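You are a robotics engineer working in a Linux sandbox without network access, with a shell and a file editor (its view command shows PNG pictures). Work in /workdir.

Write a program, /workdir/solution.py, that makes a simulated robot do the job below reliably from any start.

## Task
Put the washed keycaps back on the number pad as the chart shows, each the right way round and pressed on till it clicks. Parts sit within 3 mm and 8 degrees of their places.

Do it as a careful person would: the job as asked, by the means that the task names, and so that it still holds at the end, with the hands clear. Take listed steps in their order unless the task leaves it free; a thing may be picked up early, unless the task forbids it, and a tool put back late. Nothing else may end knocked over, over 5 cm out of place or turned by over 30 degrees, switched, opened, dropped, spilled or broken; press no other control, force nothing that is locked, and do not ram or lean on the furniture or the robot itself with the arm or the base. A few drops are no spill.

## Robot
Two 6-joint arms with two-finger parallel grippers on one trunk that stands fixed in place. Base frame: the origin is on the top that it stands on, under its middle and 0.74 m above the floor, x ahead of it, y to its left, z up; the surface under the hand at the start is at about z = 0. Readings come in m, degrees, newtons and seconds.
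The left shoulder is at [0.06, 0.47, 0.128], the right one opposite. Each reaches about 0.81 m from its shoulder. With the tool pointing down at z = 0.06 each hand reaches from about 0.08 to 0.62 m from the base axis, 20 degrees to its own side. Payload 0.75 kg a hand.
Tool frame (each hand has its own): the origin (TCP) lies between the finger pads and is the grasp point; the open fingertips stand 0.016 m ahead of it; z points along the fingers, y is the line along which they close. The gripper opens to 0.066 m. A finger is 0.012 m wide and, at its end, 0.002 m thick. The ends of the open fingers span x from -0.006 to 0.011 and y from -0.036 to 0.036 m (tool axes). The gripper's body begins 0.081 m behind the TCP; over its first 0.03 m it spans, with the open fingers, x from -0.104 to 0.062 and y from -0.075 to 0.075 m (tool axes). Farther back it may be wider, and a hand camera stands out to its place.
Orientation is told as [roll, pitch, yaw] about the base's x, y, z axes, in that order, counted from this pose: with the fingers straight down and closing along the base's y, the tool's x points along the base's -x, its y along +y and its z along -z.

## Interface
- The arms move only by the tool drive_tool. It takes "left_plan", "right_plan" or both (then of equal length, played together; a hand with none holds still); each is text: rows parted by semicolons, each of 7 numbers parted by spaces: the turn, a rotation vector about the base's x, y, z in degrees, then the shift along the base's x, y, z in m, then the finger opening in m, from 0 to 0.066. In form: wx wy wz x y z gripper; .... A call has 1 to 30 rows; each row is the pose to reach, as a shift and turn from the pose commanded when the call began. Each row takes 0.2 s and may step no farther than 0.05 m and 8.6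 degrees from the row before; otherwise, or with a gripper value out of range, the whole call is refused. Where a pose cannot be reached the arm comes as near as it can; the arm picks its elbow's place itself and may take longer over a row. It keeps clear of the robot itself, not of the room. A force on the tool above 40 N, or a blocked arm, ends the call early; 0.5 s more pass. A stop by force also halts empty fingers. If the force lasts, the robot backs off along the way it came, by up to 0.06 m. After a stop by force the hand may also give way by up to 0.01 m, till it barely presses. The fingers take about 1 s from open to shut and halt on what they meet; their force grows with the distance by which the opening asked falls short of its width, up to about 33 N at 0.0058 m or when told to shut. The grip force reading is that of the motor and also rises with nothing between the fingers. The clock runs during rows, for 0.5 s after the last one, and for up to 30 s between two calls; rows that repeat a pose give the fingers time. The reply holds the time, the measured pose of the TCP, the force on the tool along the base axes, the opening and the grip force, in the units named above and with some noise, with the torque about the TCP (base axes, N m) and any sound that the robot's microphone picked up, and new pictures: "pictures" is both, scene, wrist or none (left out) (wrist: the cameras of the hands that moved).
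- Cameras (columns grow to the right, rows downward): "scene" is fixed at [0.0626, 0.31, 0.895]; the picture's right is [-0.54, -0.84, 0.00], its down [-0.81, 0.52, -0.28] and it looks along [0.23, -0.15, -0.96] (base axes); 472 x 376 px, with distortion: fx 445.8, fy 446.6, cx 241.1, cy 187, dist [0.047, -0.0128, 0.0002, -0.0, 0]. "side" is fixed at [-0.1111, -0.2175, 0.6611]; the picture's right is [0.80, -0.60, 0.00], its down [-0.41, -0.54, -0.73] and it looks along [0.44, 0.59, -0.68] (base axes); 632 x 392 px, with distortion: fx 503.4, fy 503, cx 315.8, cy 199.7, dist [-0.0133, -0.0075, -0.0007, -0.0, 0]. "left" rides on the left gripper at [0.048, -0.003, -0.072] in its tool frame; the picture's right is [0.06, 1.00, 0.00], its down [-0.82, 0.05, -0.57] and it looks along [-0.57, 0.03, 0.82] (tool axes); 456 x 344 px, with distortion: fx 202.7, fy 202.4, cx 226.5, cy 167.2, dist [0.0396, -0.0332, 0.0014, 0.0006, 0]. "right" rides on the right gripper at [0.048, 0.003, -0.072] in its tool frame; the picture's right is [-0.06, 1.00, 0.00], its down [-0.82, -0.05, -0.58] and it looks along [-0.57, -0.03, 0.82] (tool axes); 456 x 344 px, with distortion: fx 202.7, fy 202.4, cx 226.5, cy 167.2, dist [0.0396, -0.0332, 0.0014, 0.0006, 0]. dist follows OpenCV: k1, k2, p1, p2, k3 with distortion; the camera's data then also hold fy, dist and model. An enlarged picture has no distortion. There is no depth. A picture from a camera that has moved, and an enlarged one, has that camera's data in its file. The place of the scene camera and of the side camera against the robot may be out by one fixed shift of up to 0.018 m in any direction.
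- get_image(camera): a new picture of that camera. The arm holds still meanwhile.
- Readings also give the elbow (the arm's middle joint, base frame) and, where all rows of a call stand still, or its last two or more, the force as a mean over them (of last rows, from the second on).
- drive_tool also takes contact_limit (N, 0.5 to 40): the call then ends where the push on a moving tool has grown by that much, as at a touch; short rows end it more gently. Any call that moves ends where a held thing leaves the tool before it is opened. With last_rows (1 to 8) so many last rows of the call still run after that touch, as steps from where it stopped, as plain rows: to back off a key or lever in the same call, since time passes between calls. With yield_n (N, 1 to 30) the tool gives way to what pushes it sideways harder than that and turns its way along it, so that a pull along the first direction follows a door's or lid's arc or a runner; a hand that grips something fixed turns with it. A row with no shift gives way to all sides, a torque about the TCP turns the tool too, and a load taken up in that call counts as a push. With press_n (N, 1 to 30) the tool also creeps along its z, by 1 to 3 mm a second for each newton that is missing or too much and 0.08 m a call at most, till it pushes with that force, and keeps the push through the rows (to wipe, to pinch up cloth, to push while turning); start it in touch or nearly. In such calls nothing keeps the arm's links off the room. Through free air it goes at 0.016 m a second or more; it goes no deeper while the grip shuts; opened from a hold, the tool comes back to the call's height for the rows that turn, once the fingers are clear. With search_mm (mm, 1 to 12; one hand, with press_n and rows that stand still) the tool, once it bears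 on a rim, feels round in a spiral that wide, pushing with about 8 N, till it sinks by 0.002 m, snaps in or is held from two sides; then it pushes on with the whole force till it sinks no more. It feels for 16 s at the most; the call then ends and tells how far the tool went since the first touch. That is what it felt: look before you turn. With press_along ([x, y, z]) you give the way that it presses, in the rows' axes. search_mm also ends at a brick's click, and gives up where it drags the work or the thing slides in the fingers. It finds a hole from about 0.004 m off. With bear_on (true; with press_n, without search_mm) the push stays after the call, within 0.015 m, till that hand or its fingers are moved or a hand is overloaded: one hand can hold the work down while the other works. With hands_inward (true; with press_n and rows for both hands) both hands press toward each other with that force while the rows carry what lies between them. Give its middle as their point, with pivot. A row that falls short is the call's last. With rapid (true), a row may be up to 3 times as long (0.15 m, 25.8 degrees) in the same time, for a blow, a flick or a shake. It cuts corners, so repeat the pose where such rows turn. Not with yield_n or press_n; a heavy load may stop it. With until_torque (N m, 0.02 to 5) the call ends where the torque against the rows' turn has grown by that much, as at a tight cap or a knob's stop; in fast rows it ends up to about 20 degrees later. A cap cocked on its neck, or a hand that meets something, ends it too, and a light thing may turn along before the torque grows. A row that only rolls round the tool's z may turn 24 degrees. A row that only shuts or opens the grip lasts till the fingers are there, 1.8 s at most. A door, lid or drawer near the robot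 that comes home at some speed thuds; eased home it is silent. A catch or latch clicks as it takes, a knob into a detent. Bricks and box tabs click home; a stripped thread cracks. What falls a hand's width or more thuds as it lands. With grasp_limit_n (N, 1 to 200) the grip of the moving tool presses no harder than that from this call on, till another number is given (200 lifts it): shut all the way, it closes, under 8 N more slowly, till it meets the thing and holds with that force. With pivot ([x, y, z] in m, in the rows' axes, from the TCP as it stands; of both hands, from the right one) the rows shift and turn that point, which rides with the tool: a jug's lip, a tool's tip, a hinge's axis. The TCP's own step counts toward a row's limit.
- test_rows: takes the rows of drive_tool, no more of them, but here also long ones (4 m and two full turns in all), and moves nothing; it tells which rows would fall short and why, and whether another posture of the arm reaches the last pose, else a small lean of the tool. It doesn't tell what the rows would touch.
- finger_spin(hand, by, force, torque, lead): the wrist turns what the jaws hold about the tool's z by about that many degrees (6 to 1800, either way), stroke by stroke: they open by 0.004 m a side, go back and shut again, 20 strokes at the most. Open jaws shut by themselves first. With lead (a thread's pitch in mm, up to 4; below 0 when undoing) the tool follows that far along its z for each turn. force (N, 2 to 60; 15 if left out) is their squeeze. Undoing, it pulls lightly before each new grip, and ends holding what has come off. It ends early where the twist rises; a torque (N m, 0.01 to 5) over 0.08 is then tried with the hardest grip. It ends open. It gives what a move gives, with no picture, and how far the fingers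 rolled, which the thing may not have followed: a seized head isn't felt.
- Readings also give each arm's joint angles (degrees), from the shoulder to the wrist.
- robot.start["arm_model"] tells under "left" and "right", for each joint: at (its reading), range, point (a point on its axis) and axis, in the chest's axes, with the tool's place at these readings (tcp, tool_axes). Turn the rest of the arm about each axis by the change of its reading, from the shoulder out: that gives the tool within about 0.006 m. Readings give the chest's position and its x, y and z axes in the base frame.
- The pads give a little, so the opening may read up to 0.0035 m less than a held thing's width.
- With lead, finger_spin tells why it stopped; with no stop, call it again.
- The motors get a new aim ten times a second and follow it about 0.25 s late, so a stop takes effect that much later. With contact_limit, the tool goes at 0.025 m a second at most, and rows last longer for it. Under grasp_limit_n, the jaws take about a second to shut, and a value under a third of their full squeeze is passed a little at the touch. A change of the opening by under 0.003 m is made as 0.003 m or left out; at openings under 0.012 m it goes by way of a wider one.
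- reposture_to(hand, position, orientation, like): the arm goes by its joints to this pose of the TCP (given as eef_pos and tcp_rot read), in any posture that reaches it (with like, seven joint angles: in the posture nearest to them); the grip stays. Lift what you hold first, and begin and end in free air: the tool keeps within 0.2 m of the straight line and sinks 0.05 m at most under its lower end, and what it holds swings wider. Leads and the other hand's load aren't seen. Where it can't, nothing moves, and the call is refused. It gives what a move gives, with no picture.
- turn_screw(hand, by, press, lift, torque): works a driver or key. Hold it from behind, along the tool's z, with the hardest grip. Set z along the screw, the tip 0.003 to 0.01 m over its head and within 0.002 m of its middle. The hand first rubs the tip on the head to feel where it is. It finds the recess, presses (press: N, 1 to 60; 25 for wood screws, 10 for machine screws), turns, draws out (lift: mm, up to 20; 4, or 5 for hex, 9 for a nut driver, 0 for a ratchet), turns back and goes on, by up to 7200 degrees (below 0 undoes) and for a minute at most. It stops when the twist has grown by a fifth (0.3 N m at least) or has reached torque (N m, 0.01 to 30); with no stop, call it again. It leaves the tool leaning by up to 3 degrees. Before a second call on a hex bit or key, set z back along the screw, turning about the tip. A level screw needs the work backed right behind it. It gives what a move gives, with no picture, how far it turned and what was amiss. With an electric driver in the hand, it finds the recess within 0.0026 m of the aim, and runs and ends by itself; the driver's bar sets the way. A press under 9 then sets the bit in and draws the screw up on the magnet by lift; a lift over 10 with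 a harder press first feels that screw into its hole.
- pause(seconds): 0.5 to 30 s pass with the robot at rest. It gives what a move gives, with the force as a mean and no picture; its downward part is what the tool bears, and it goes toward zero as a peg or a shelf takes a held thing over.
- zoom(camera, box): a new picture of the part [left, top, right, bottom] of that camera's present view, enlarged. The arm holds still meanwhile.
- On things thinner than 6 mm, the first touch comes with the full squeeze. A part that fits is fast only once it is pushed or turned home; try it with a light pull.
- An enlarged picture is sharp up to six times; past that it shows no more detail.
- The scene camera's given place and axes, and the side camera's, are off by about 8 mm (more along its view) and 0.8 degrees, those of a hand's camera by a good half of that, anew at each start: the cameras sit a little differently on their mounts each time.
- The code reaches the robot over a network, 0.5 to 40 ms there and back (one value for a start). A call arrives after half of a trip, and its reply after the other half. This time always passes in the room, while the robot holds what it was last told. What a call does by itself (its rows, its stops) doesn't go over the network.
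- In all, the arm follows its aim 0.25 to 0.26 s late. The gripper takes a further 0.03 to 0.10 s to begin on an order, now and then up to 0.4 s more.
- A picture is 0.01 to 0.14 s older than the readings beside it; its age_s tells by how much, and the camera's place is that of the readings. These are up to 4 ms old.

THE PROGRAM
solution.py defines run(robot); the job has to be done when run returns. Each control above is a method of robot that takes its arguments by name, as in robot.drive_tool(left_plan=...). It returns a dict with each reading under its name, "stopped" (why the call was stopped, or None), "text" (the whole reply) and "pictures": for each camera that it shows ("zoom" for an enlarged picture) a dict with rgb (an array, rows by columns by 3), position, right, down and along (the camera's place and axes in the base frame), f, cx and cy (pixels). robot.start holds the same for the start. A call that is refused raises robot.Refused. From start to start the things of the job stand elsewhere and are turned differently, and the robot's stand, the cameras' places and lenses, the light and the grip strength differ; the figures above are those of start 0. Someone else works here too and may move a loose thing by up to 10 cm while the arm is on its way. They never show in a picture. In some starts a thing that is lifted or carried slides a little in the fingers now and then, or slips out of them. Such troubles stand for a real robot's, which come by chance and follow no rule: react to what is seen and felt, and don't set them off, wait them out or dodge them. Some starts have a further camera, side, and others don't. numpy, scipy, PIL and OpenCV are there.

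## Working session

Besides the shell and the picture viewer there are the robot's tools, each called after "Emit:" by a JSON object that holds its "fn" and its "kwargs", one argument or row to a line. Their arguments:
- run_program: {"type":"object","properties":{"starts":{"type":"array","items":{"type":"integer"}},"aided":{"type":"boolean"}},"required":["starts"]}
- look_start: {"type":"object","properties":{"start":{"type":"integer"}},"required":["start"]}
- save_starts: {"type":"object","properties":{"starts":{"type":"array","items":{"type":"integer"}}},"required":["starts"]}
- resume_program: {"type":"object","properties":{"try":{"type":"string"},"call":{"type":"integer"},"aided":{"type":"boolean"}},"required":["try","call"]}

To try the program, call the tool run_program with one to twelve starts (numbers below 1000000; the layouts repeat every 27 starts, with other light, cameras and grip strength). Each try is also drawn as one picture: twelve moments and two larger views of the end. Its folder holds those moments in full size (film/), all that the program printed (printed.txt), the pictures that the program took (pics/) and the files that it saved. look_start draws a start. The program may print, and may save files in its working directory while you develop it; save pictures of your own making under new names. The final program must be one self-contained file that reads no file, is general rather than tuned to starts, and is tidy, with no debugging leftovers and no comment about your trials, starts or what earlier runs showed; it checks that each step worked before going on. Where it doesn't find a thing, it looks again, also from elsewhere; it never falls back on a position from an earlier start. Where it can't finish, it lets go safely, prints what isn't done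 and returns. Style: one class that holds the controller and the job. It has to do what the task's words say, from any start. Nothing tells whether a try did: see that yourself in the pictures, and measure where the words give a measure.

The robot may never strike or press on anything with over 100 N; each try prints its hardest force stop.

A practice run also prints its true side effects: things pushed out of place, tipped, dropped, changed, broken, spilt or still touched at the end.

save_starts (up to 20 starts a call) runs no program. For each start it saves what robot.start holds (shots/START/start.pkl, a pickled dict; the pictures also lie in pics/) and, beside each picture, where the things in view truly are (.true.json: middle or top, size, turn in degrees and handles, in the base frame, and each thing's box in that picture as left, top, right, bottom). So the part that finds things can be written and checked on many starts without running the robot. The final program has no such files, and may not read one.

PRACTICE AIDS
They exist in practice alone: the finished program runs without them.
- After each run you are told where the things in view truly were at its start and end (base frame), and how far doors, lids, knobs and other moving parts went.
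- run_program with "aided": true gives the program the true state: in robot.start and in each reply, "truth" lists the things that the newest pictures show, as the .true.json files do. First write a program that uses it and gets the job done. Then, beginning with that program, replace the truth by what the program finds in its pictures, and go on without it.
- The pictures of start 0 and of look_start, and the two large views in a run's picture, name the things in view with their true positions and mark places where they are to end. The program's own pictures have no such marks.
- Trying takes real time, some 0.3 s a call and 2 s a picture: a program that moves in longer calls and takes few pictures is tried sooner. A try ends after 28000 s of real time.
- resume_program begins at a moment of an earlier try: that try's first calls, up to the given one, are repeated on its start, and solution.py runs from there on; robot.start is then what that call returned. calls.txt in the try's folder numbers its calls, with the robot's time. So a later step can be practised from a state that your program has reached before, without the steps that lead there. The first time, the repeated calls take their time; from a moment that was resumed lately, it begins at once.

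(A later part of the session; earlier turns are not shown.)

View /workdir/pics/m0.png

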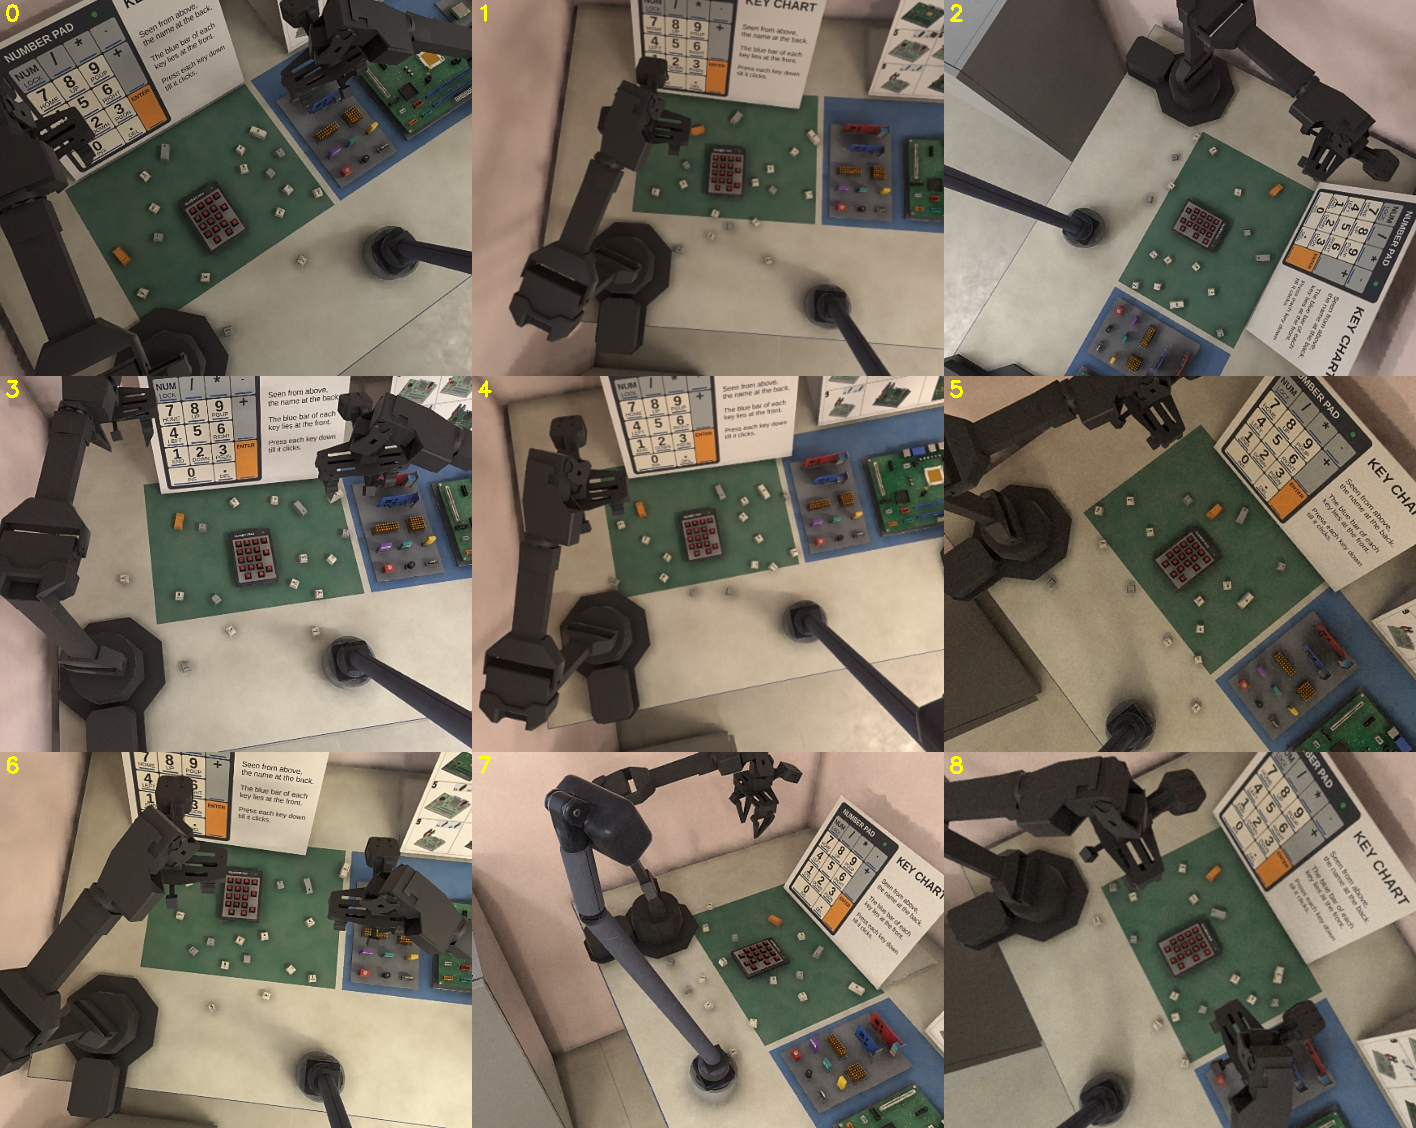

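View /workdir/pics/m1.png

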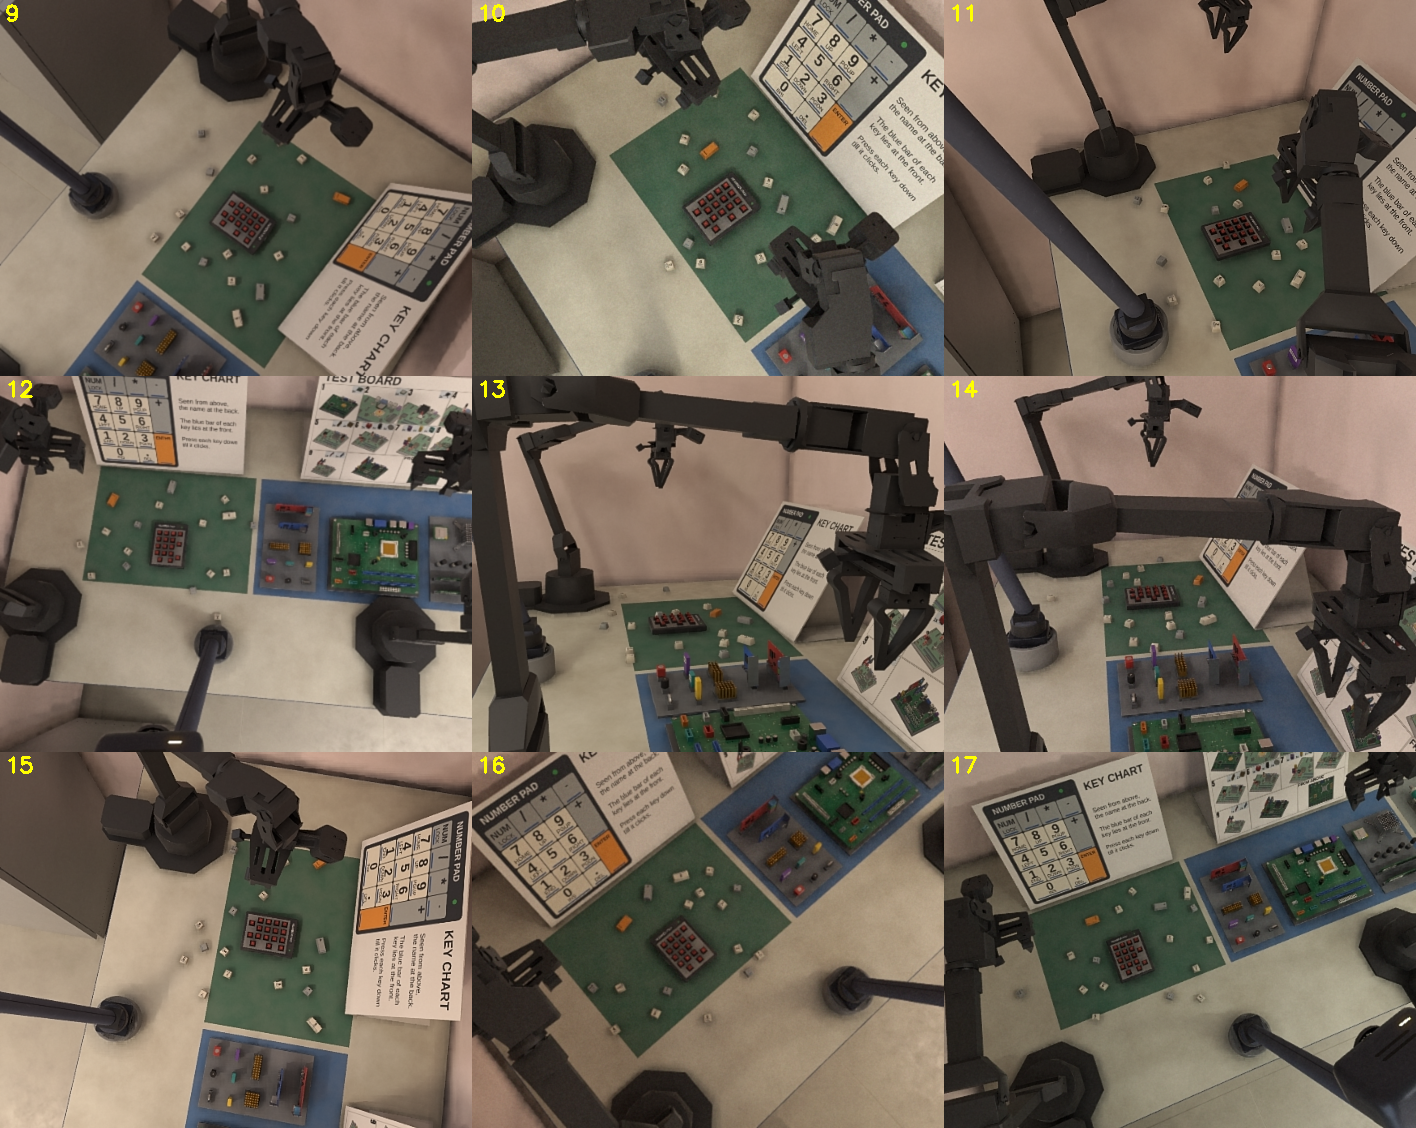

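View /workdir/pics/m2.png

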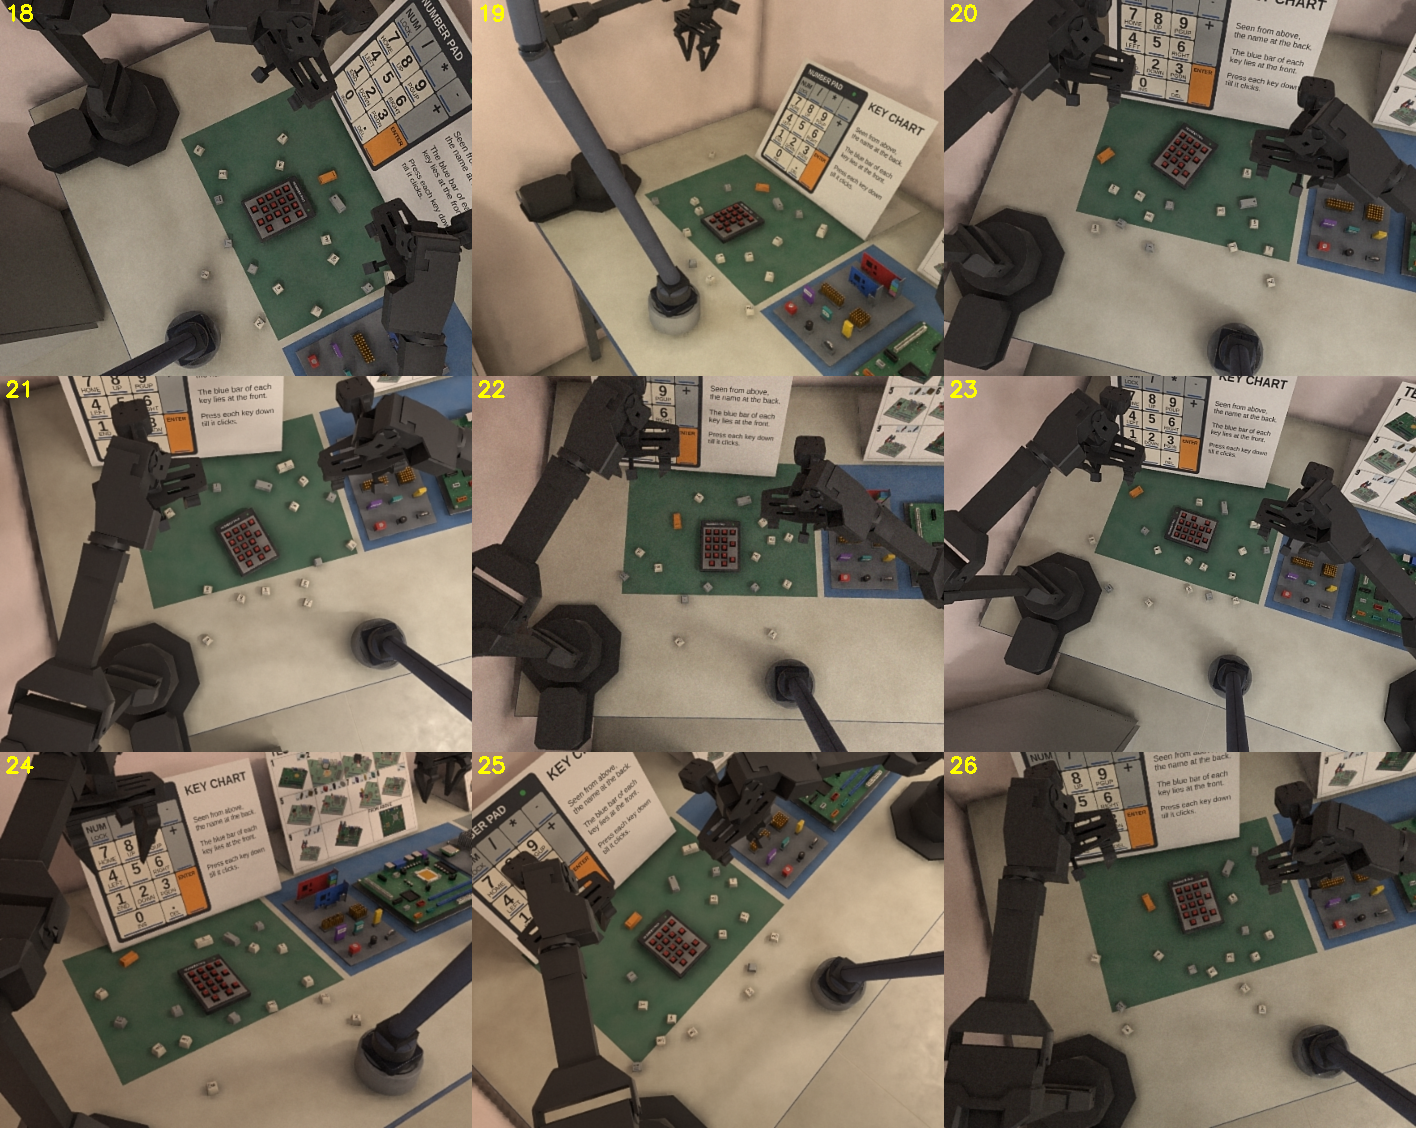

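```bash
cd /workdir; cat > solution.py <<'E'
import numpy as np, pickle, os, sys, time
from scipy.spatial.transform import Rotation as Rot
R0=np.diag([-1.,1,-1])
def run(robot):
    print(os.getcwd(), os.listdir('.'))
    s=robot.start
    log=[]
    st={'p':np.array(s['left_eef_pos']),'R':Rot.from_euler('xyz',s['left_tcp_rot'],degrees=True)}
    def go(p,rpy,g=0.066,**kw):
        R=Rot.from_euler('xyz',rpy,degrees=True)
        d=np.array(p)-st['p']; w=(R*st['R'].inv()).as_rotvec(degrees=True)
        n=int(max(np.linalg.norm(d)/0.03,np.linalg.norm(w)/7))+1
        rows=[list(w*(i+1)/n)+list(d*(i+1)/n)+[g] for i in range(n)]
        r=robot.drive_tool(left_plan=';'.join(' '.join('%.5f'%v for v in x) for x in rows),**kw)
        st['p']=np.array(p);st['R']=R
        print('cmd',p,rpy,'->',r['left_eef_pos'],r['left_tcp_rot'],r['left_ft_force'],r['time'])
        log.append(r)
        return r
    pad=[t for t in s['truth'] if t['name']=='number pad'][0] if isinstance(s['truth'],list) else None
    print(s['truth'])
    c=np.array(pad['centre'])
    r=go([c[0]-0.06,c[1],0.15],[0,0,0],pictures='both')
    print(r['text']); print(r.keys()); print(r.get('truth'))
    r=go([c[0]-0.03,c[1],0.08],[0,20,0],pictures='wrist')
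    z=robot.zoom(camera='left',box=[114,0,342,172]); log.append(z)
    print(z['text']); print({k:(v if k!='rgb' else v.shape) for k,v in z['pictures']['zoom'].items()})
    z=robot.zoom(camera='left',box=[190,60,266,117]); log.append(z)
    print({k:(v if k!='rgb' else v.shape) for k,v in z['pictures']['zoom'].items()})
    z=robot.zoom(camera='left',box=[0,0,456,344]); log.append(z)
    print({k:(v if k!='rgb' else v.shape) for k,v in z['pictures']['zoom'].items()})
    z=robot.zoom(camera='left',box=[150,20,300,170]); log.append(z)
    print({k:(v if k!='rgb' else v.shape) for k,v in z['pictures']['zoom'].items()})
    z=robot.zoom(camera='left',box=[100,100,360,170]); log.append(z)
    print({k:(v if k!='rgb' else v.shape) for k,v in z['pictures']['zoom'].items()})
    r=go([c[0]-0.0,c[1],0.05],[0,0,0],g=0.018,pictures='wrist')
    z=robot.zoom(camera='left',box=[170,90,284,176]); log.append(z)
    p=st['p'].copy()
    for ax in range(3):
        for k in list(range(1,7))+list(range(5,-7,-1))+[0]:
            q=p.copy(); q[ax]+=k*0.001; q[2]+=0.02
            go(q,[0,0,0],g=0.018)
    print(robot.test_rows(left_plan='0 0 0 -0.25 0.09 -0.04 0.03; 0 0 90 -0.25 0.09 -0.04 0.03; 0 0 -90 -0.25 0.09 -0.04 0.03'))
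    pickle.dump(log,open('log.pkl','wb'))
E
```

```text
(no output)
```

Emit:
{"fn": "run_program", "kwargs": {
  "starts": [1],
  "aided": true
}}

```text
start 1: the program ran to its end; ended at 46 s after 67 calls; force stops 0; side effects: none; picture: runs/003_start1/film.png
truly, at the start (base frame, m): number pad middle [0.305, 0.25, 0.011], turned -90.0 degrees; num keycap middle [0.106, 0.35, 0.006], turned 83.0 degrees; slash keycap middle [0.316, 0.352, 0.006], turned -143.0 degrees; star keycap middle [0.267, 0.133, 0.006], turned -124.0 degrees; minus keycap middle [0.169, 0.231, 0.006], turned -86.0 degrees; seven keycap middle [0.184, 0.171, 0.006], turned 46.0 degrees; eight keycap middle [0.199, 0.27, 0.006], turned -110.0 degrees; nine keycap middle [0.144, 0.278, 0.006], turned -114.0 degrees; plus keycap middle [0.449, 0.233, 0.006], turned 57.0 degrees; four keycap middle [0.243, 0.422, 0.006], turned 80.0 degrees; five keycap middle [0.369, 0.083, 0.006], turned 143.0 degrees; six keycap middle [0.321, 0.141, 0.006], turned 97.0 degrees; one keycap middle [0.268, 0.355, 0.006], turned -62.0 degrees; two keycap middle [0.096, 0.138, 0.006], turned -164.0 degrees; three keycap middle [0.284, 0.177, 0.006], turned 12.0 degrees; enter keycap middle [0.409, 0.33, 0.006], turned -161.0 degrees
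truly, at the end (base frame, m): number pad middle [0.305, 0.25, 0.011], turned -90.0 degrees; num keycap middle [0.106, 0.35, 0.006], turned 83.0 degrees; slash keycap middle [0.316, 0.352, 0.006], turned -143.0 degrees; star keycap middle [0.267, 0.133, 0.006], turned -124.0 degrees; minus keycap middle [0.169, 0.231, 0.006], turned -86.0 degrees; seven keycap middle [0.184, 0.171, 0.006], turned 46.0 degrees; eight keycap middle [0.199, 0.27, 0.006], turned -110.0 degrees; nine keycap middle [0.144, 0.278, 0.006], turned -114.0 degrees; plus keycap middle [0.449, 0.233, 0.006], turned 57.0 degrees; four keycap middle [0.243, 0.422, 0.006], turned 80.0 degrees; five keycap middle [0.369, 0.083, 0.006], turned 143.0 degrees; six keycap middle [0.321, 0.141, 0.006], turned 97.0 degrees; one keycap middle [0.268, 0.355, 0.006], turned -62.0 degrees; two keycap middle [0.096, 0.138, 0.006], turned -164.0 degrees; three keycap middle [0.284, 0.177, 0.006], turned 12.0 degrees; enter keycap middle [0.409, 0.33, 0.006], turned -161.0 degrees
: the arm would meet the robot's body; short by 0.036 m and 0.0 degrees; no clear posture reaches the last pose from here; it does with the tool turned by [11.0, 11.0, 0.0] degrees about the base axes)", 'truth': [{'name': 'number pad', 'centre': [0.305, 0.25, 0.011], 'size': [0.094, 0.124, 0.021], 'yaw': -90.0, 'tilt': 0, 'foot_top_z': [0.0, 0.021]}, {'name': 'num keycap', 'centre': [0.106, 0.35, 0.006], 'size': [0.018, 0.018, 0.012], 'yaw': 83.0, 'tilt': 0, 'foot_top_z': [0.0, 0.012]}, {'name': 'slash keycap', 'centre': [0.316, 0.352, 0.006], 'size': [0.018, 0.018, 0.012], 'yaw': -143.0, 'tilt': 0, 'foot_top_z': [0.0, 0.012]}, {'name': 'star keycap', 'centre': [0.267, 0.133, 0.006], 'size': [0.018, 0.018, 0.012], 'yaw': -124.0, 'tilt':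 0, 'foot_top_z': [0.0, 0.012]}, {'name': 'minus keycap', 'centre': [0.169, 0.231, 0.006], 'size': [0.018, 0.018, 0.012], 'yaw': -86.0, 'tilt': 0, 'foot_top_z': [0.0, 0.012]}, {'name': 'seven keycap', 'centre': [0.184, 0.171, 0.006], 'size': [0.018, 0.018, 0.012], 'yaw': 46.0, 'tilt': 0, 'foot_top_z': [0.0, 0.012]}, {'name': 'eight keycap', 'centre': [0.199, 0.27, 0.006], 'size': [0.018, 0.018, 0.012], 'yaw': -110.0, 'tilt': 0, 'foot_top_z': [0.0, 0.012]}, {'name': 'nine keycap', 'centre': [0.144, 0.278, 0.006], 'size': [0.018, 0.018, 0.012], 'yaw': -114.0, 'tilt': 0, 'foot_top_z': [0.0, 0.012]}, {'name': 'plus keycap', 'centre': [0.449, 0.233, 0.006], 'size': [0.018, 0.037, 0.012], 'yaw': 57.0, 'tilt': 0, 'foot_top_z': [0.0, 0.012]}, {'name': 'four keycap', 'centre': [0.243, 0.422, 0.006], 'size': [0.018, 0.018, 0.012], 'yaw': 80.0, 'tilt': 0, 'foot_top_z': [0.0, 0.012]}, {'name': 'five keycap', 'centre': [0.369, 0.083, 0.006], 'size': [0.018, 0.018, 0.012], 'yaw': 143.0, 'tilt': 0, 'foot_top_z': [0.0, 0.012]}, {'name': 'six keycap', 'centre': [0.321, 0.141, 0.006], 'size': [0.018, 0.018, 0.012], 'yaw': 97.0, 'tilt': 0, 'foot_top_z': [0.0, 0.012]}, {'name': 'one keycap', 'centre': [0.268, 0.355, 0.006], 'size': [0.018, 0.018, 0.012], 'yaw': -62.0, 'tilt': 0, 'foot_top_z': [0.0, 0.012]}, {'name': 'two keycap', 'centre': [0.096, 0.138, 0.006], 'size': [0.018, 0.018, 0.012], 'yaw': -164.0, 'tilt': 0, 'foot_top_z': [0.0, 0.012]}, {'name': 'three keycap', 'centre': [0.284, 0.177, 0.006], 'size': [0.018, 0.018, 0.012], 'yaw': 12.0, 'tilt': 0, 'foot_top_z': [0.0, 0.012]}, {'name': 'enter keycap', 'centre': [0.409, 0.33, 0.006], 'size': [0.018, 0.037, 0.012], 'yaw': -161.0, 'tilt': 0, 'foot_top_z': [0.0, 0.012]}], 'pictures': {}}
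```

```bash
cd /workdir; ls -R runs/003_start1 | head -60; cut -c1-700 runs/003_start1/printed.txt; head -20 runs/003_start1/calls.txt | cut -c1-200
```

```text
runs/003_start1:
calls.txt
film
film.png
log.pkl
pics
printed.txt
solution.py

runs/003_start1/film:
00_0s.png
01_2s.png
02_8s.png
03_13s.png
04_18s.png
05_23s.png
06_23s.png
07_28s.png
08_33s.png
09_38s.png
10_43s.png
11_46s.png

runs/003_start1/pics:
000_left.json
000_left.png
000_right.json
000_right.png
000_scene.json
000_scene.png
000_side.json
000_side.png
001_left.json
001_left.png
001_scene.json
001_scene.png
002_left.json
002_left.png
003_zoom.json
003_zoom.png
004_zoom.json
004_zoom.png
005_zoom.json
005_zoom.png
006_zoom.json
006_zoom.png
007_zoom.json
007_zoom.png
008_left.json
008_left.png
009_zoom.json
009_zoom.png
/workdir/runs/003_start1 ['.link', 'solution.py', 'printed.txt', 'pics']
[{'name': 'number pad', 'centre': [0.305, 0.25, 0.011], 'size': [0.094, 0.124, 0.021], 'yaw': -90.0, 'tilt': 0, 'foot_top_z': [0.0, 0.021]}, {'name': 'num keycap', 'centre': [0.106, 0.35, 0.006], 'size': [0.018, 0.018, 0.012], 'yaw': 83.0, 'tilt': 0, 'foot_top_z': [0.0, 0.012]}, {'name': 'slash keycap', 'centre': [0.316, 0.352, 0.006], 'size': [0.018, 0.018, 0.012], 'yaw': -143.0, 'tilt': 0, 'foot_top_z': [0.0, 0.012]}, {'name': 'star keycap', 'centre': [0.267, 0.133, 0.006], 'size': [0.018, 0.018, 0.012], 'yaw': -124.0, 'tilt': 0, 'foot_top_z': [0.0, 0.012]}, {'name': 'minus keycap', 'centre': [0.169, 0.231, 0.006], 'size': [0.018, 0.018, 0.012], 'yaw': -86.0, 'tilt': 0, 'foot_top_z': [0.0,
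cmd [np.float64(0.245), np.float64(0.25), 0.15] [0, 0, 0] -> [0.2439, 0.249, 0.151] [0.1, -0.1, 0.0] [1.2, -0.2, 1.5] 2.2
time: 2.2
left_eef_pos: [0.2439, 0.249, 0.151]
left_tcp_rot: [0.1, -0.1, 0.0]
left_ft_force: [1.2, -0.2, 1.5]
left_ft_torque: [0.03, 0.06, 0.03]
left_gripper_width: 0.066
left_grip_force: 0.1
left_joint angles: [50.3, -11.4, 0.0, 117.5, -0.1, 73.9, 50.3]
left_elbow: [0.0589, 0.471, 0.4341]
right_eef_pos: [0.3954, -0.469, 0.2033]
right_tcp_rot: [0.1, 0.8, -0.1]
right_ft_force: [0.3, 0.3, 0.0]
right_ft_torque: [-0.01, 0.0, -0.05]
right_gripper_width: 0.066
right_grip_force: 0.0
right_joint angles: [0.1, -3.8, 0.0, 99.2, 0.1, 85.5, 0.1]
right_elbow: [0.0999, -0.4699, 0.4309]
left joints allow a turn about the tool's z of: [220.0, -120.0]
chest position: [0.0001, 0.0, 0.1279]
chest axes: [[1.0, 0.0, 0.0], [0.0, 1.0, 0.0], [0.0, 0.0, 1.0]]
dict_keys(['stopped', 'text', 'time', 'left_eef_pos', 'left_tcp_rot', 'left_ft_force', 'left_ft_torque', 'left_gripper_width', 'left_grip_force', 'left_joint angles', 'left_elbow', 'right_eef_pos', 'right_tcp_rot', 'right_ft_force', 'right_ft_torque', 'right_gripper_width', 'right_grip_force', 'right_joint angles', 'right_elbow', "left joints allow a turn about the tool's z of", 'chest position', 'chest axes', 'truth', 'pictures'])
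[{'name': 'number pad', 'centre': [0.305, 0.25, 0.011], 'size': [0.094, 0.124, 0.021], 'yaw': -90.0, 'tilt': 0, 'foot_top_z': [0.0, 0.021]}, {'name': 'num keycap', 'centre': [0.106, 0.35, 0.006], 'size': [0.018, 0.018, 0.012], 'yaw': 83.0, 'tilt': 0, 'foot_top_z': [0.0, 0.012]}, {'name': 'slash keycap', 'centre': [0.316, 0.352, 0.006], 'size': [0.018, 0.018, 0.012], 'yaw': -143.0, 'tilt': 0, 'foot_top_z': [0.0, 0.012]}, {'name': 'star keycap', 'centre': [0.267, 0.133, 0.006], 'size': [0.018, 0.018, 0.012], 'yaw': -124.0, 'tilt': 0, 'foot_top_z': [0.0, 0.012]}, {'name': 'minus keycap', 'centre': [0.169, 0.231, 0.006], 'size': [0.018, 0.018, 0.012], 'yaw': -86.0, 'tilt': 0, 'foot_top_z': [0.0,
cmd [np.float64(0.275), np.float64(0.25), 0.08] [0, 20, 0] -> [0.2719, 0.2531, 0.0791] [0.6, 19.7, 0.2] [-2.1, 1.1, 0.4] 3.4
2.01 times; it has an f, cx and cy of its own
{'position': array([0.2522, 0.249 , 0.1628]), 'right': array([-0.057 ,  0.998 ,  0.0277]), 'down': array([0.9623, 0.0474, 0.2678]), 'along': array([ 0.266 ,  0.0418, -0.9631]), 'f': 407.3, 'cx': 225.3, 'cy': 336.4, 'age_s': 0.053, 'rgb': (347, 456, 3)}
{'position': array([0.2523, 0.249 , 0.1626]), 'right': array([-0.0572,  0.998 ,  0.0281]), 'down': array([0.9625, 0.0476, 0.2672]), 'along': array([ 0.2653,  0.0422, -0.9633]), 'f': 1220.0, 'cx': 219.1, 'cy': 645.3, 'age_s': 0.039, 'rgb': (347, 456, 3)}
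{'position': array([0.2523, 0.2489, 0.1625]), 'right': array([-0.0574,  0.998 ,  0.0279]), 'down': array([0.9626, 0.0479, 0.2665]), 'along': array([ 0.2647,  0.0421, -0.9634]), 'f': 178.1, 'cx': 225.8, 'cy': 167.0, 'age_s': 0.036, 'rgb': (347, 456, 3)}
{'position': array([0.2523, 0.2489, 0.1625]), 'right': array([-0.0575,  0.998 ,  0.0278]), 'down': array([0.9627, 0.048 , 0.2663]), 'along': array([ 0.2644,  0.042 , -0.9635]), 'f': 471.7, 'cx': 231.4, 'cy': 340.1, 'age_s': 0.022, 'rgb': (347, 456, 3)}
{'position': array([0.2523, 0.2489, 0.1625]), 'right': array([-0.0576,  0.998 ,  0.0277]), 'down': array([0.9627, 0.0481, 0.266 ]), 'along': array([ 0.2642,  0.0419, -0.9636]), 'f': 359.2, 'cx': 222.1, 'cy': 230.2, 'age_s': 0.042, 'rgb': (347, 456, 3)}
cmd [np.float64(0.305), np.float64(0.25), 0.05] [0, 0, 0] -> [0.3034, 0.251, 0.0458] [0.6, 0.8, 0.1] [2.0, -1.9, -0.2] 4.6
cmd [0.306 0.25  0.07 ] [0, 0, 0] -> [0.3022, 0.2527, 0.0625] [0.9, 0.9, 0.0] [-0.4, 0.8, -2.7] 5.4
cmd [0.307 0.25  0.07 ] [0, 0, 0] -> [0.3024, 0.2528, 0.0632] [0.9, 0.8, 0.0] [0.1, 0.5, -2.2] 6.1
cmd [0.308 0.25  0.07 ] [0, 0, 0] -> [0.3034, 0.2518, 0.0642] [0.7, 0.7, 0.0] [0.4, 1.3, -1.4] 6.8
cmd [0.309 0.25  0.07 ] [0, 0, 0] -> [0.3044, 0.2522, 0.0645] [0.7, 0.7, 0.0] [-0.5, 0.8, -1.0] 7.6
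cmd [0.31 0.25 0.07] [0, 0, 0] -> [0.3054, 0.2525, 0.065] [0.6, 0.6, 0.0] [-1.0, 0.0, -0.3] 8.3
cmd [0.311 0.25  0.07 ] [0, 0, 0] -> [0.3056, 0.2524, 0.0652] [0.6, 0.5, 0.0] [-0.8, 0.5, -1.7] 9.0
cmd [0.31 0.25 0.07] [0, 0, 0] -> [0.3057, 0.2523, 0.0654] [0.6, 0.5, 0.0] [-1.2, 0.0, -1.6] 9.8
cmd [0.309 0.25  0.07 ] [0, 0, 0] -> [0.3058, 0.2522, 0.0655] [0.6, 0.5, 0.0] [0.4, -0.5, -1.1] 10.5
cmd [0.308 0.25  0.07 ] [0, 0, 0] -> [0.3056, 0.2523, 0.0658] [0.6, 0.5, 0.0] [1.0, -1.2, -0.7] 11.2
cmd [0.307 0.25  0.07 ] [0, 0, 0] -> [0.3056, 0.2522, 0.0659] [0.6, 0.5, 0.0] [2.5, -1.6, -0.2] 11.9
cmd [0.306 0.25  0.07 ] [0, 0, 0] -> [0.3045, 0.2521, 0.0652] [0.6, 0.5, 0.0] [2.0, -1.9, -0.5] 12.7
cmd [0.305 0.25  0.07 ] [0, 0, 0] -> [0.3034, 0.2519, 0.066] [0.6, 0.5, 0.0] [2.0, -2.8, -0.5] 13.4
cmd [0.304 0.25  0.07 ] [0, 0, 0] -> [0.3022, 0.2521, 0.0657] [0.6, 0.5, 0.0] [1.8, -2.5, -0.5] 14.1
cmd [0.303 0.25  0.07 ] [0, 0, 0] -> [0.3022, 0.2521, 0.0657] [0.6, 0.5, 0.0] [1.7, -2.4, -0.2] 14.9
cmd [0.302 0.25  0.07 ] [0, 0, 0] -> [0.3009, 0.252, 0.0653] [0.6, 0.5, 0.0] [2.7, -2.1, -0.6] 15.6
cmd [0.301 0.25  0.07 ] [0, 0, 0] -> [0.3, 0.2517, 0.0658] [0.6, 0.5, 0.0] [2.2, -1.9, -0.6] 16.3
cmd [0.3  0.25 0.07] [0, 0, 0] -> [0.2988, 0.2513, 0.0657] [0.7, 0.5, 0.0] [2.1, -2.8, -1.7] 17.0
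cmd [0.299 0.25  0.07 ] [0, 0, 0] -> [0.2977, 0.2513, 0.0654] [0.7, 0.5, 0.0] [2.7, -2.3, 0.2] 17.8
cmd [0.305 0.25  0.07 ] [0, 0, 0] -> [0.2996, 0.2527, 0.0658] [0.6, 0.5, 0.0] [-0.2, 2.3, -1.4] 18.5
cmd [0.305 0.251 0.07 ] [0, 0, 0] -> [0.3005, 0.2535, 0.0659] [0.6, 0.4, 0.0] [-0.2, 0.4, -0.6] 19.2
cmd [0.305 0.252 0.07 ] [0, 0, 0] -> [0.3013, 0.2541, 0.066] [0.6, 0.4, 0.0] [0.7, -0.7, -0.6] 20.0
cmd [0.305 0.253 0.07 ] [0, 0, 0] -> [0.3013, 0.2541, 0.0661] [0.6, 0.4, 0.0] [-0.8, -0.3, -0.4] 20.7
cmd [0.305 0.254 0.07 ] [0, 0, 0] -> [0.3021, 0.255, 0.0661] [0.5, 0.4, 0.0] [2.1, -0.8, -0.4] 21.4
cmd [0.305 0.255 0.07 ] [0, 0, 0] -> [0.3023, 0.2552, 0.0661] [0.5, 0.4, 0.0] [1.4, -1.4, -0.2] 22.1
cmd [0.305 0.256 0.07 ] [0, 0, 0] -> [0.3027, 0.2557, 0.066] [0.5, 0.4, 0.0] [1.4, -1.6, 0.3] 22.9
cmd [0.305 0.255 0.07 ] [0, 0, 0] -> [0.3026, 0.2558, 0.066] [0.5, 0.4, 0.0] [1.8, -2.6, -1.1] 23.6
cmd [0.305 0.254 0.07 ] [0, 0, 0] -> [0.3026, 0.2558, 0.066] [0.5, 0.4, 0.0] [1.2, -0.9, -1.1] 24.3
cmd [0.305 0.253 0.07 ] [0, 0, 0] -> [0.3026, 0.2558, 0.0661] [0.5, 0.4, 0.0] [1.1, -0.1, -0.5] 25.1
cmd [0.305 0.252 0.07 ] [0, 0, 0] -> [0.3022, 0.2554, 0.0663] [0.5, 0.4, 0.0] [0.7, 1.1, -0.1] 25.8
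cmd [0.305 0.251 0.07 ] [0, 0, 0] -> [0.3023, 0.2553, 0.0664] [0.5, 0.4, 0.0] [-0.5, 1.8, -1.0] 26.5
cmd [0.305 0.25  0.07 ] [0, 0, 0] -> [0.3024, 0.2544, 0.0667] [0.5, 0.3, 0.0] [-1.6, 0.8, -0.4] 27.2
cmd [0.305 0.249 0.07 ] [0, 0, 0] -> [0.3024, 0.2533, 0.0674] [0.4, 0.2, 0.0] [-1.2, 1.4, -0.3] 28.0
cmd [0.305 0.248 0.07 ] [0, 0, 0] -> [0.3017, 0.2518, 0.0678] [0.4, 0.2, 0.0] [-1.6, 1.0, 0.0] 28.7
cmd [0.305 0.247 0.07 ] [0, 0, 0] -> [0.3016, 0.2509, 0.0682] [0.3, 0.1, 0.0] [-2.6, 2.1, -0.5] 29.4
cmd [0.305 0.246 0.07 ] [0, 0, 0] -> [0.3022, 0.2496, 0.0688] [0.2, 0.0, 0.0] [-2.3, 1.4, -0.5] 30.1
cmd [0.305 0.245 0.07 ] [0, 0, 0] -> [0.3015, 0.2483, 0.0692] [0.2, 0.0, 0.0] [-2.6, 2.6, 0.5] 30.9
cmd [0.305 0.244 0.07 ] [0, 0, 0] -> [0.3016, 0.2483, 0.0687] [0.3, 0.1, 0.0] [-1.8, 2.2, -0.6] 31.6
cmd [0.305 0.25  0.07 ] [0, 0, 0] -> [0.3034, 0.2503, 0.0687] [0.3, 0.1, 0.0] [1.5, -0.6, -0.9] 32.3
cmd [0.305 0.25  0.071] [0, 0, 0] -> [0.3035, 0.2506, 0.0688] [0.3, 0.1, 0.0] [1.2, -0.9, -0.2] 33.1
cmd [0.305 0.25  0.072] [0, 0, 0] -> [0.3035, 0.2507, 0.0687] [0.3, 0.1, 0.0] [0.7, -1.1, -0.9] 33.8
cmd [0.305 0.25  0.073] [0, 0, 0] -> [0.3024, 0.2513, 0.0688] [0.5, 0.3, 0.0] [1.0, -1.6, -1.4] 34.5
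cmd [0.305 0.25  0.074] [0, 0, 0] -> [0.3018, 0.2519, 0.069] [0.7, 0.5, 0.0] [0.7, -0.5, -0.7] 35.2
cmd [0.305 0.25  0.075] [0, 0, 0] -> [0.3018, 0.2519, 0.0691] [0.7, 0.5, 0.0] [0.6, -0.2, -1.0] 36.0
cmd [0.305 0.25  0.076] [0, 0, 0] -> [0.3013, 0.2524, 0.0693] [0.8, 0.6, 0.0] [1.1, -1.1, -1.6] 36.7
cmd [0.305 0.25  0.075] [0, 0, 0] -> [0.3013, 0.2524, 0.0695] [0.8, 0.7, 0.0] [0.9, -0.6, -0.3] 37.4
cmd [0.305 0.25  0.074] [0, 0, 0] -> [0.3012, 0.2524, 0.0696] [0.8, 0.7, 0.0] [0.8, -0.9, -0.3] 38.2
cmd [0.305 0.25  0.073] [0, 0, 0] -> [0.302, 0.2519, 0.0696] [0.7, 0.5, 0.0] [0.7, -0.2, 0.1] 38.9
cmd [0.305 0.25  0.072] [0, 0, 0] -> [0.3025, 0.2515, 0.0696] [0.6, 0.3, 0.0] [1.1, -0.7, -0.2] 39.6
cmd [0.305 0.25  0.071] [0, 0, 0] -> [0.3027, 0.2511, 0.0696] [0.4, 0.2, 0.0] [1.2, -1.9, -0.2] 40.3
cmd [0.305 0.25  0.07 ] [0, 0, 0] -> [0.3037, 0.2509, 0.0696] [0.3, 0.1, -0.1] [1.2, -1.4, 0.1] 41.1
cmd [0.305 0.25  0.069] [0, 0, 0] -> [0.3041, 0.2506, 0.0695] [0.2, -0.1, -0.1] [1.0, -1.2, 0.3] 41.8
cmd [0.305 0.25  0.068] [0, 0, 0] -> [0.3042, 0.2505, 0.0691] [0.1, -0.1, -0.1] [1.6, -0.1, 0.4] 42.5
cmd [0.305 0.25  0.067] [0, 0, 0] -> [0.3043, 0.2505, 0.0688] [0.1, -0.2, -0.1] [0.1, -0.4, 1.3] 43.2
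cmd [0.305 0.25  0.066] [0, 0, 0] -> [0.3045, 0.2503, 0.0685] [0.0, -0.3, -0.1] [0.2, 0.5, 0.4] 44.0
cmd [0.305 0.25  0.065] [0, 0, 0] -> [0.3044, 0.2504, 0.0676] [-0.1, -0.3, -0.1] [0.8, -0.4, 1.8] 44.7
cmd [0.305 0.25  0.064] [0, 0, 0] -> [0.3042, 0.2503, 0.0666] [-0.1, -0.3, -0.1] [1.2, 0.3, 1.9] 45.4
cmd [0.305 0.25  0.07 ] [0, 0, 0] -> [0.302, 0.2525, 0.0668] [0.5, 0.3, -0.1] [-1.0, 0.9, -0.9] 46.2
{'stopped': None, 'text': "left hand would fall short: row 1, 2, 3 (row 1: the arm would meet the robot's body; short by 0.036 m and 0.0 degrees; no clear posture reaches the last pose from here; it does with the tool turned by [11.0, 11.0, 0.0] degrees about the base axes)", 'left hand would fall short': "row 1, 2, 3 (row 1: the arm would meet the robot's body; short by 0.036 m and 0.0 degrees; no clear posture reaches the last pose from here; it does with the tool turned by [11.0, 11.0, 0.0] degrees about the base axes)", 'truth': [{'name': 'number pad', 'centre': [0.305, 0.25, 0.011], 'size': [0.094, 0.124, 0.021], 'yaw': -90.0, 'tilt': 0, 'foot_top_z': [0.0, 0.021]}, {'name': 'num keycap
1 2.2 s drive_tool
2 3.4 s drive_tool
3 3.4 s zoom
4 3.4 s zoom
5 3.5 s zoom
6 3.5 s zoom
7 3.5 s zoom
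8 4.6 s drive_tool
9 4.7 s zoom
10 5.4 s drive_tool
11 6.1 s drive_tool
12 6.8 s drive_tool
13 7.6 s drive_tool
14 8.3 s drive_tool
15 9.0 s drive_tool
16 9.8 s drive_tool
17 10.5 s drive_tool
18 11.2 s drive_tool
19 11.9 s drive_tool
20 12.7 s drive_tool
```

```bash
cd /workdir; cat > mm.py <<'E'
import sys,cv2,numpy as np
def montage(ims,out,cols=3,labels=None):
    h=max(i.shape[0] for i in ims); w=max(i.shape[1] for i in ims)
    rows=(len(ims)+cols-1)//cols
    M=np.zeros((rows*h,cols*w,3),np.uint8)
    for k,i in enumerate(ims):
        if i.ndim==2: i=cv2.cvtColor(i,cv2.COLOR_GRAY2BGR)
        M[k//cols*h:k//cols*h+i.shape[0],k%cols*w:k%cols*w+i.shape[1]]=i
        if labels: cv2.putText(M,str(labels[k]),(k%cols*w+3,k//cols*h+14),0,0.45,(0,255,255),1)
    cv2.imwrite(out,M)
if __name__=='__main__':
    fs=sys.argv[2:]
    montage([cv2.imread(f) for f in fs],'/workdir/pics/v.png',int(sys.argv[1]),[f.split('/')[-1] for f in fs])
E
python3 mm.py 3 runs/003_start1/pics/00[1-9]_{left,zoom}.png
```

```text
(no output)
```

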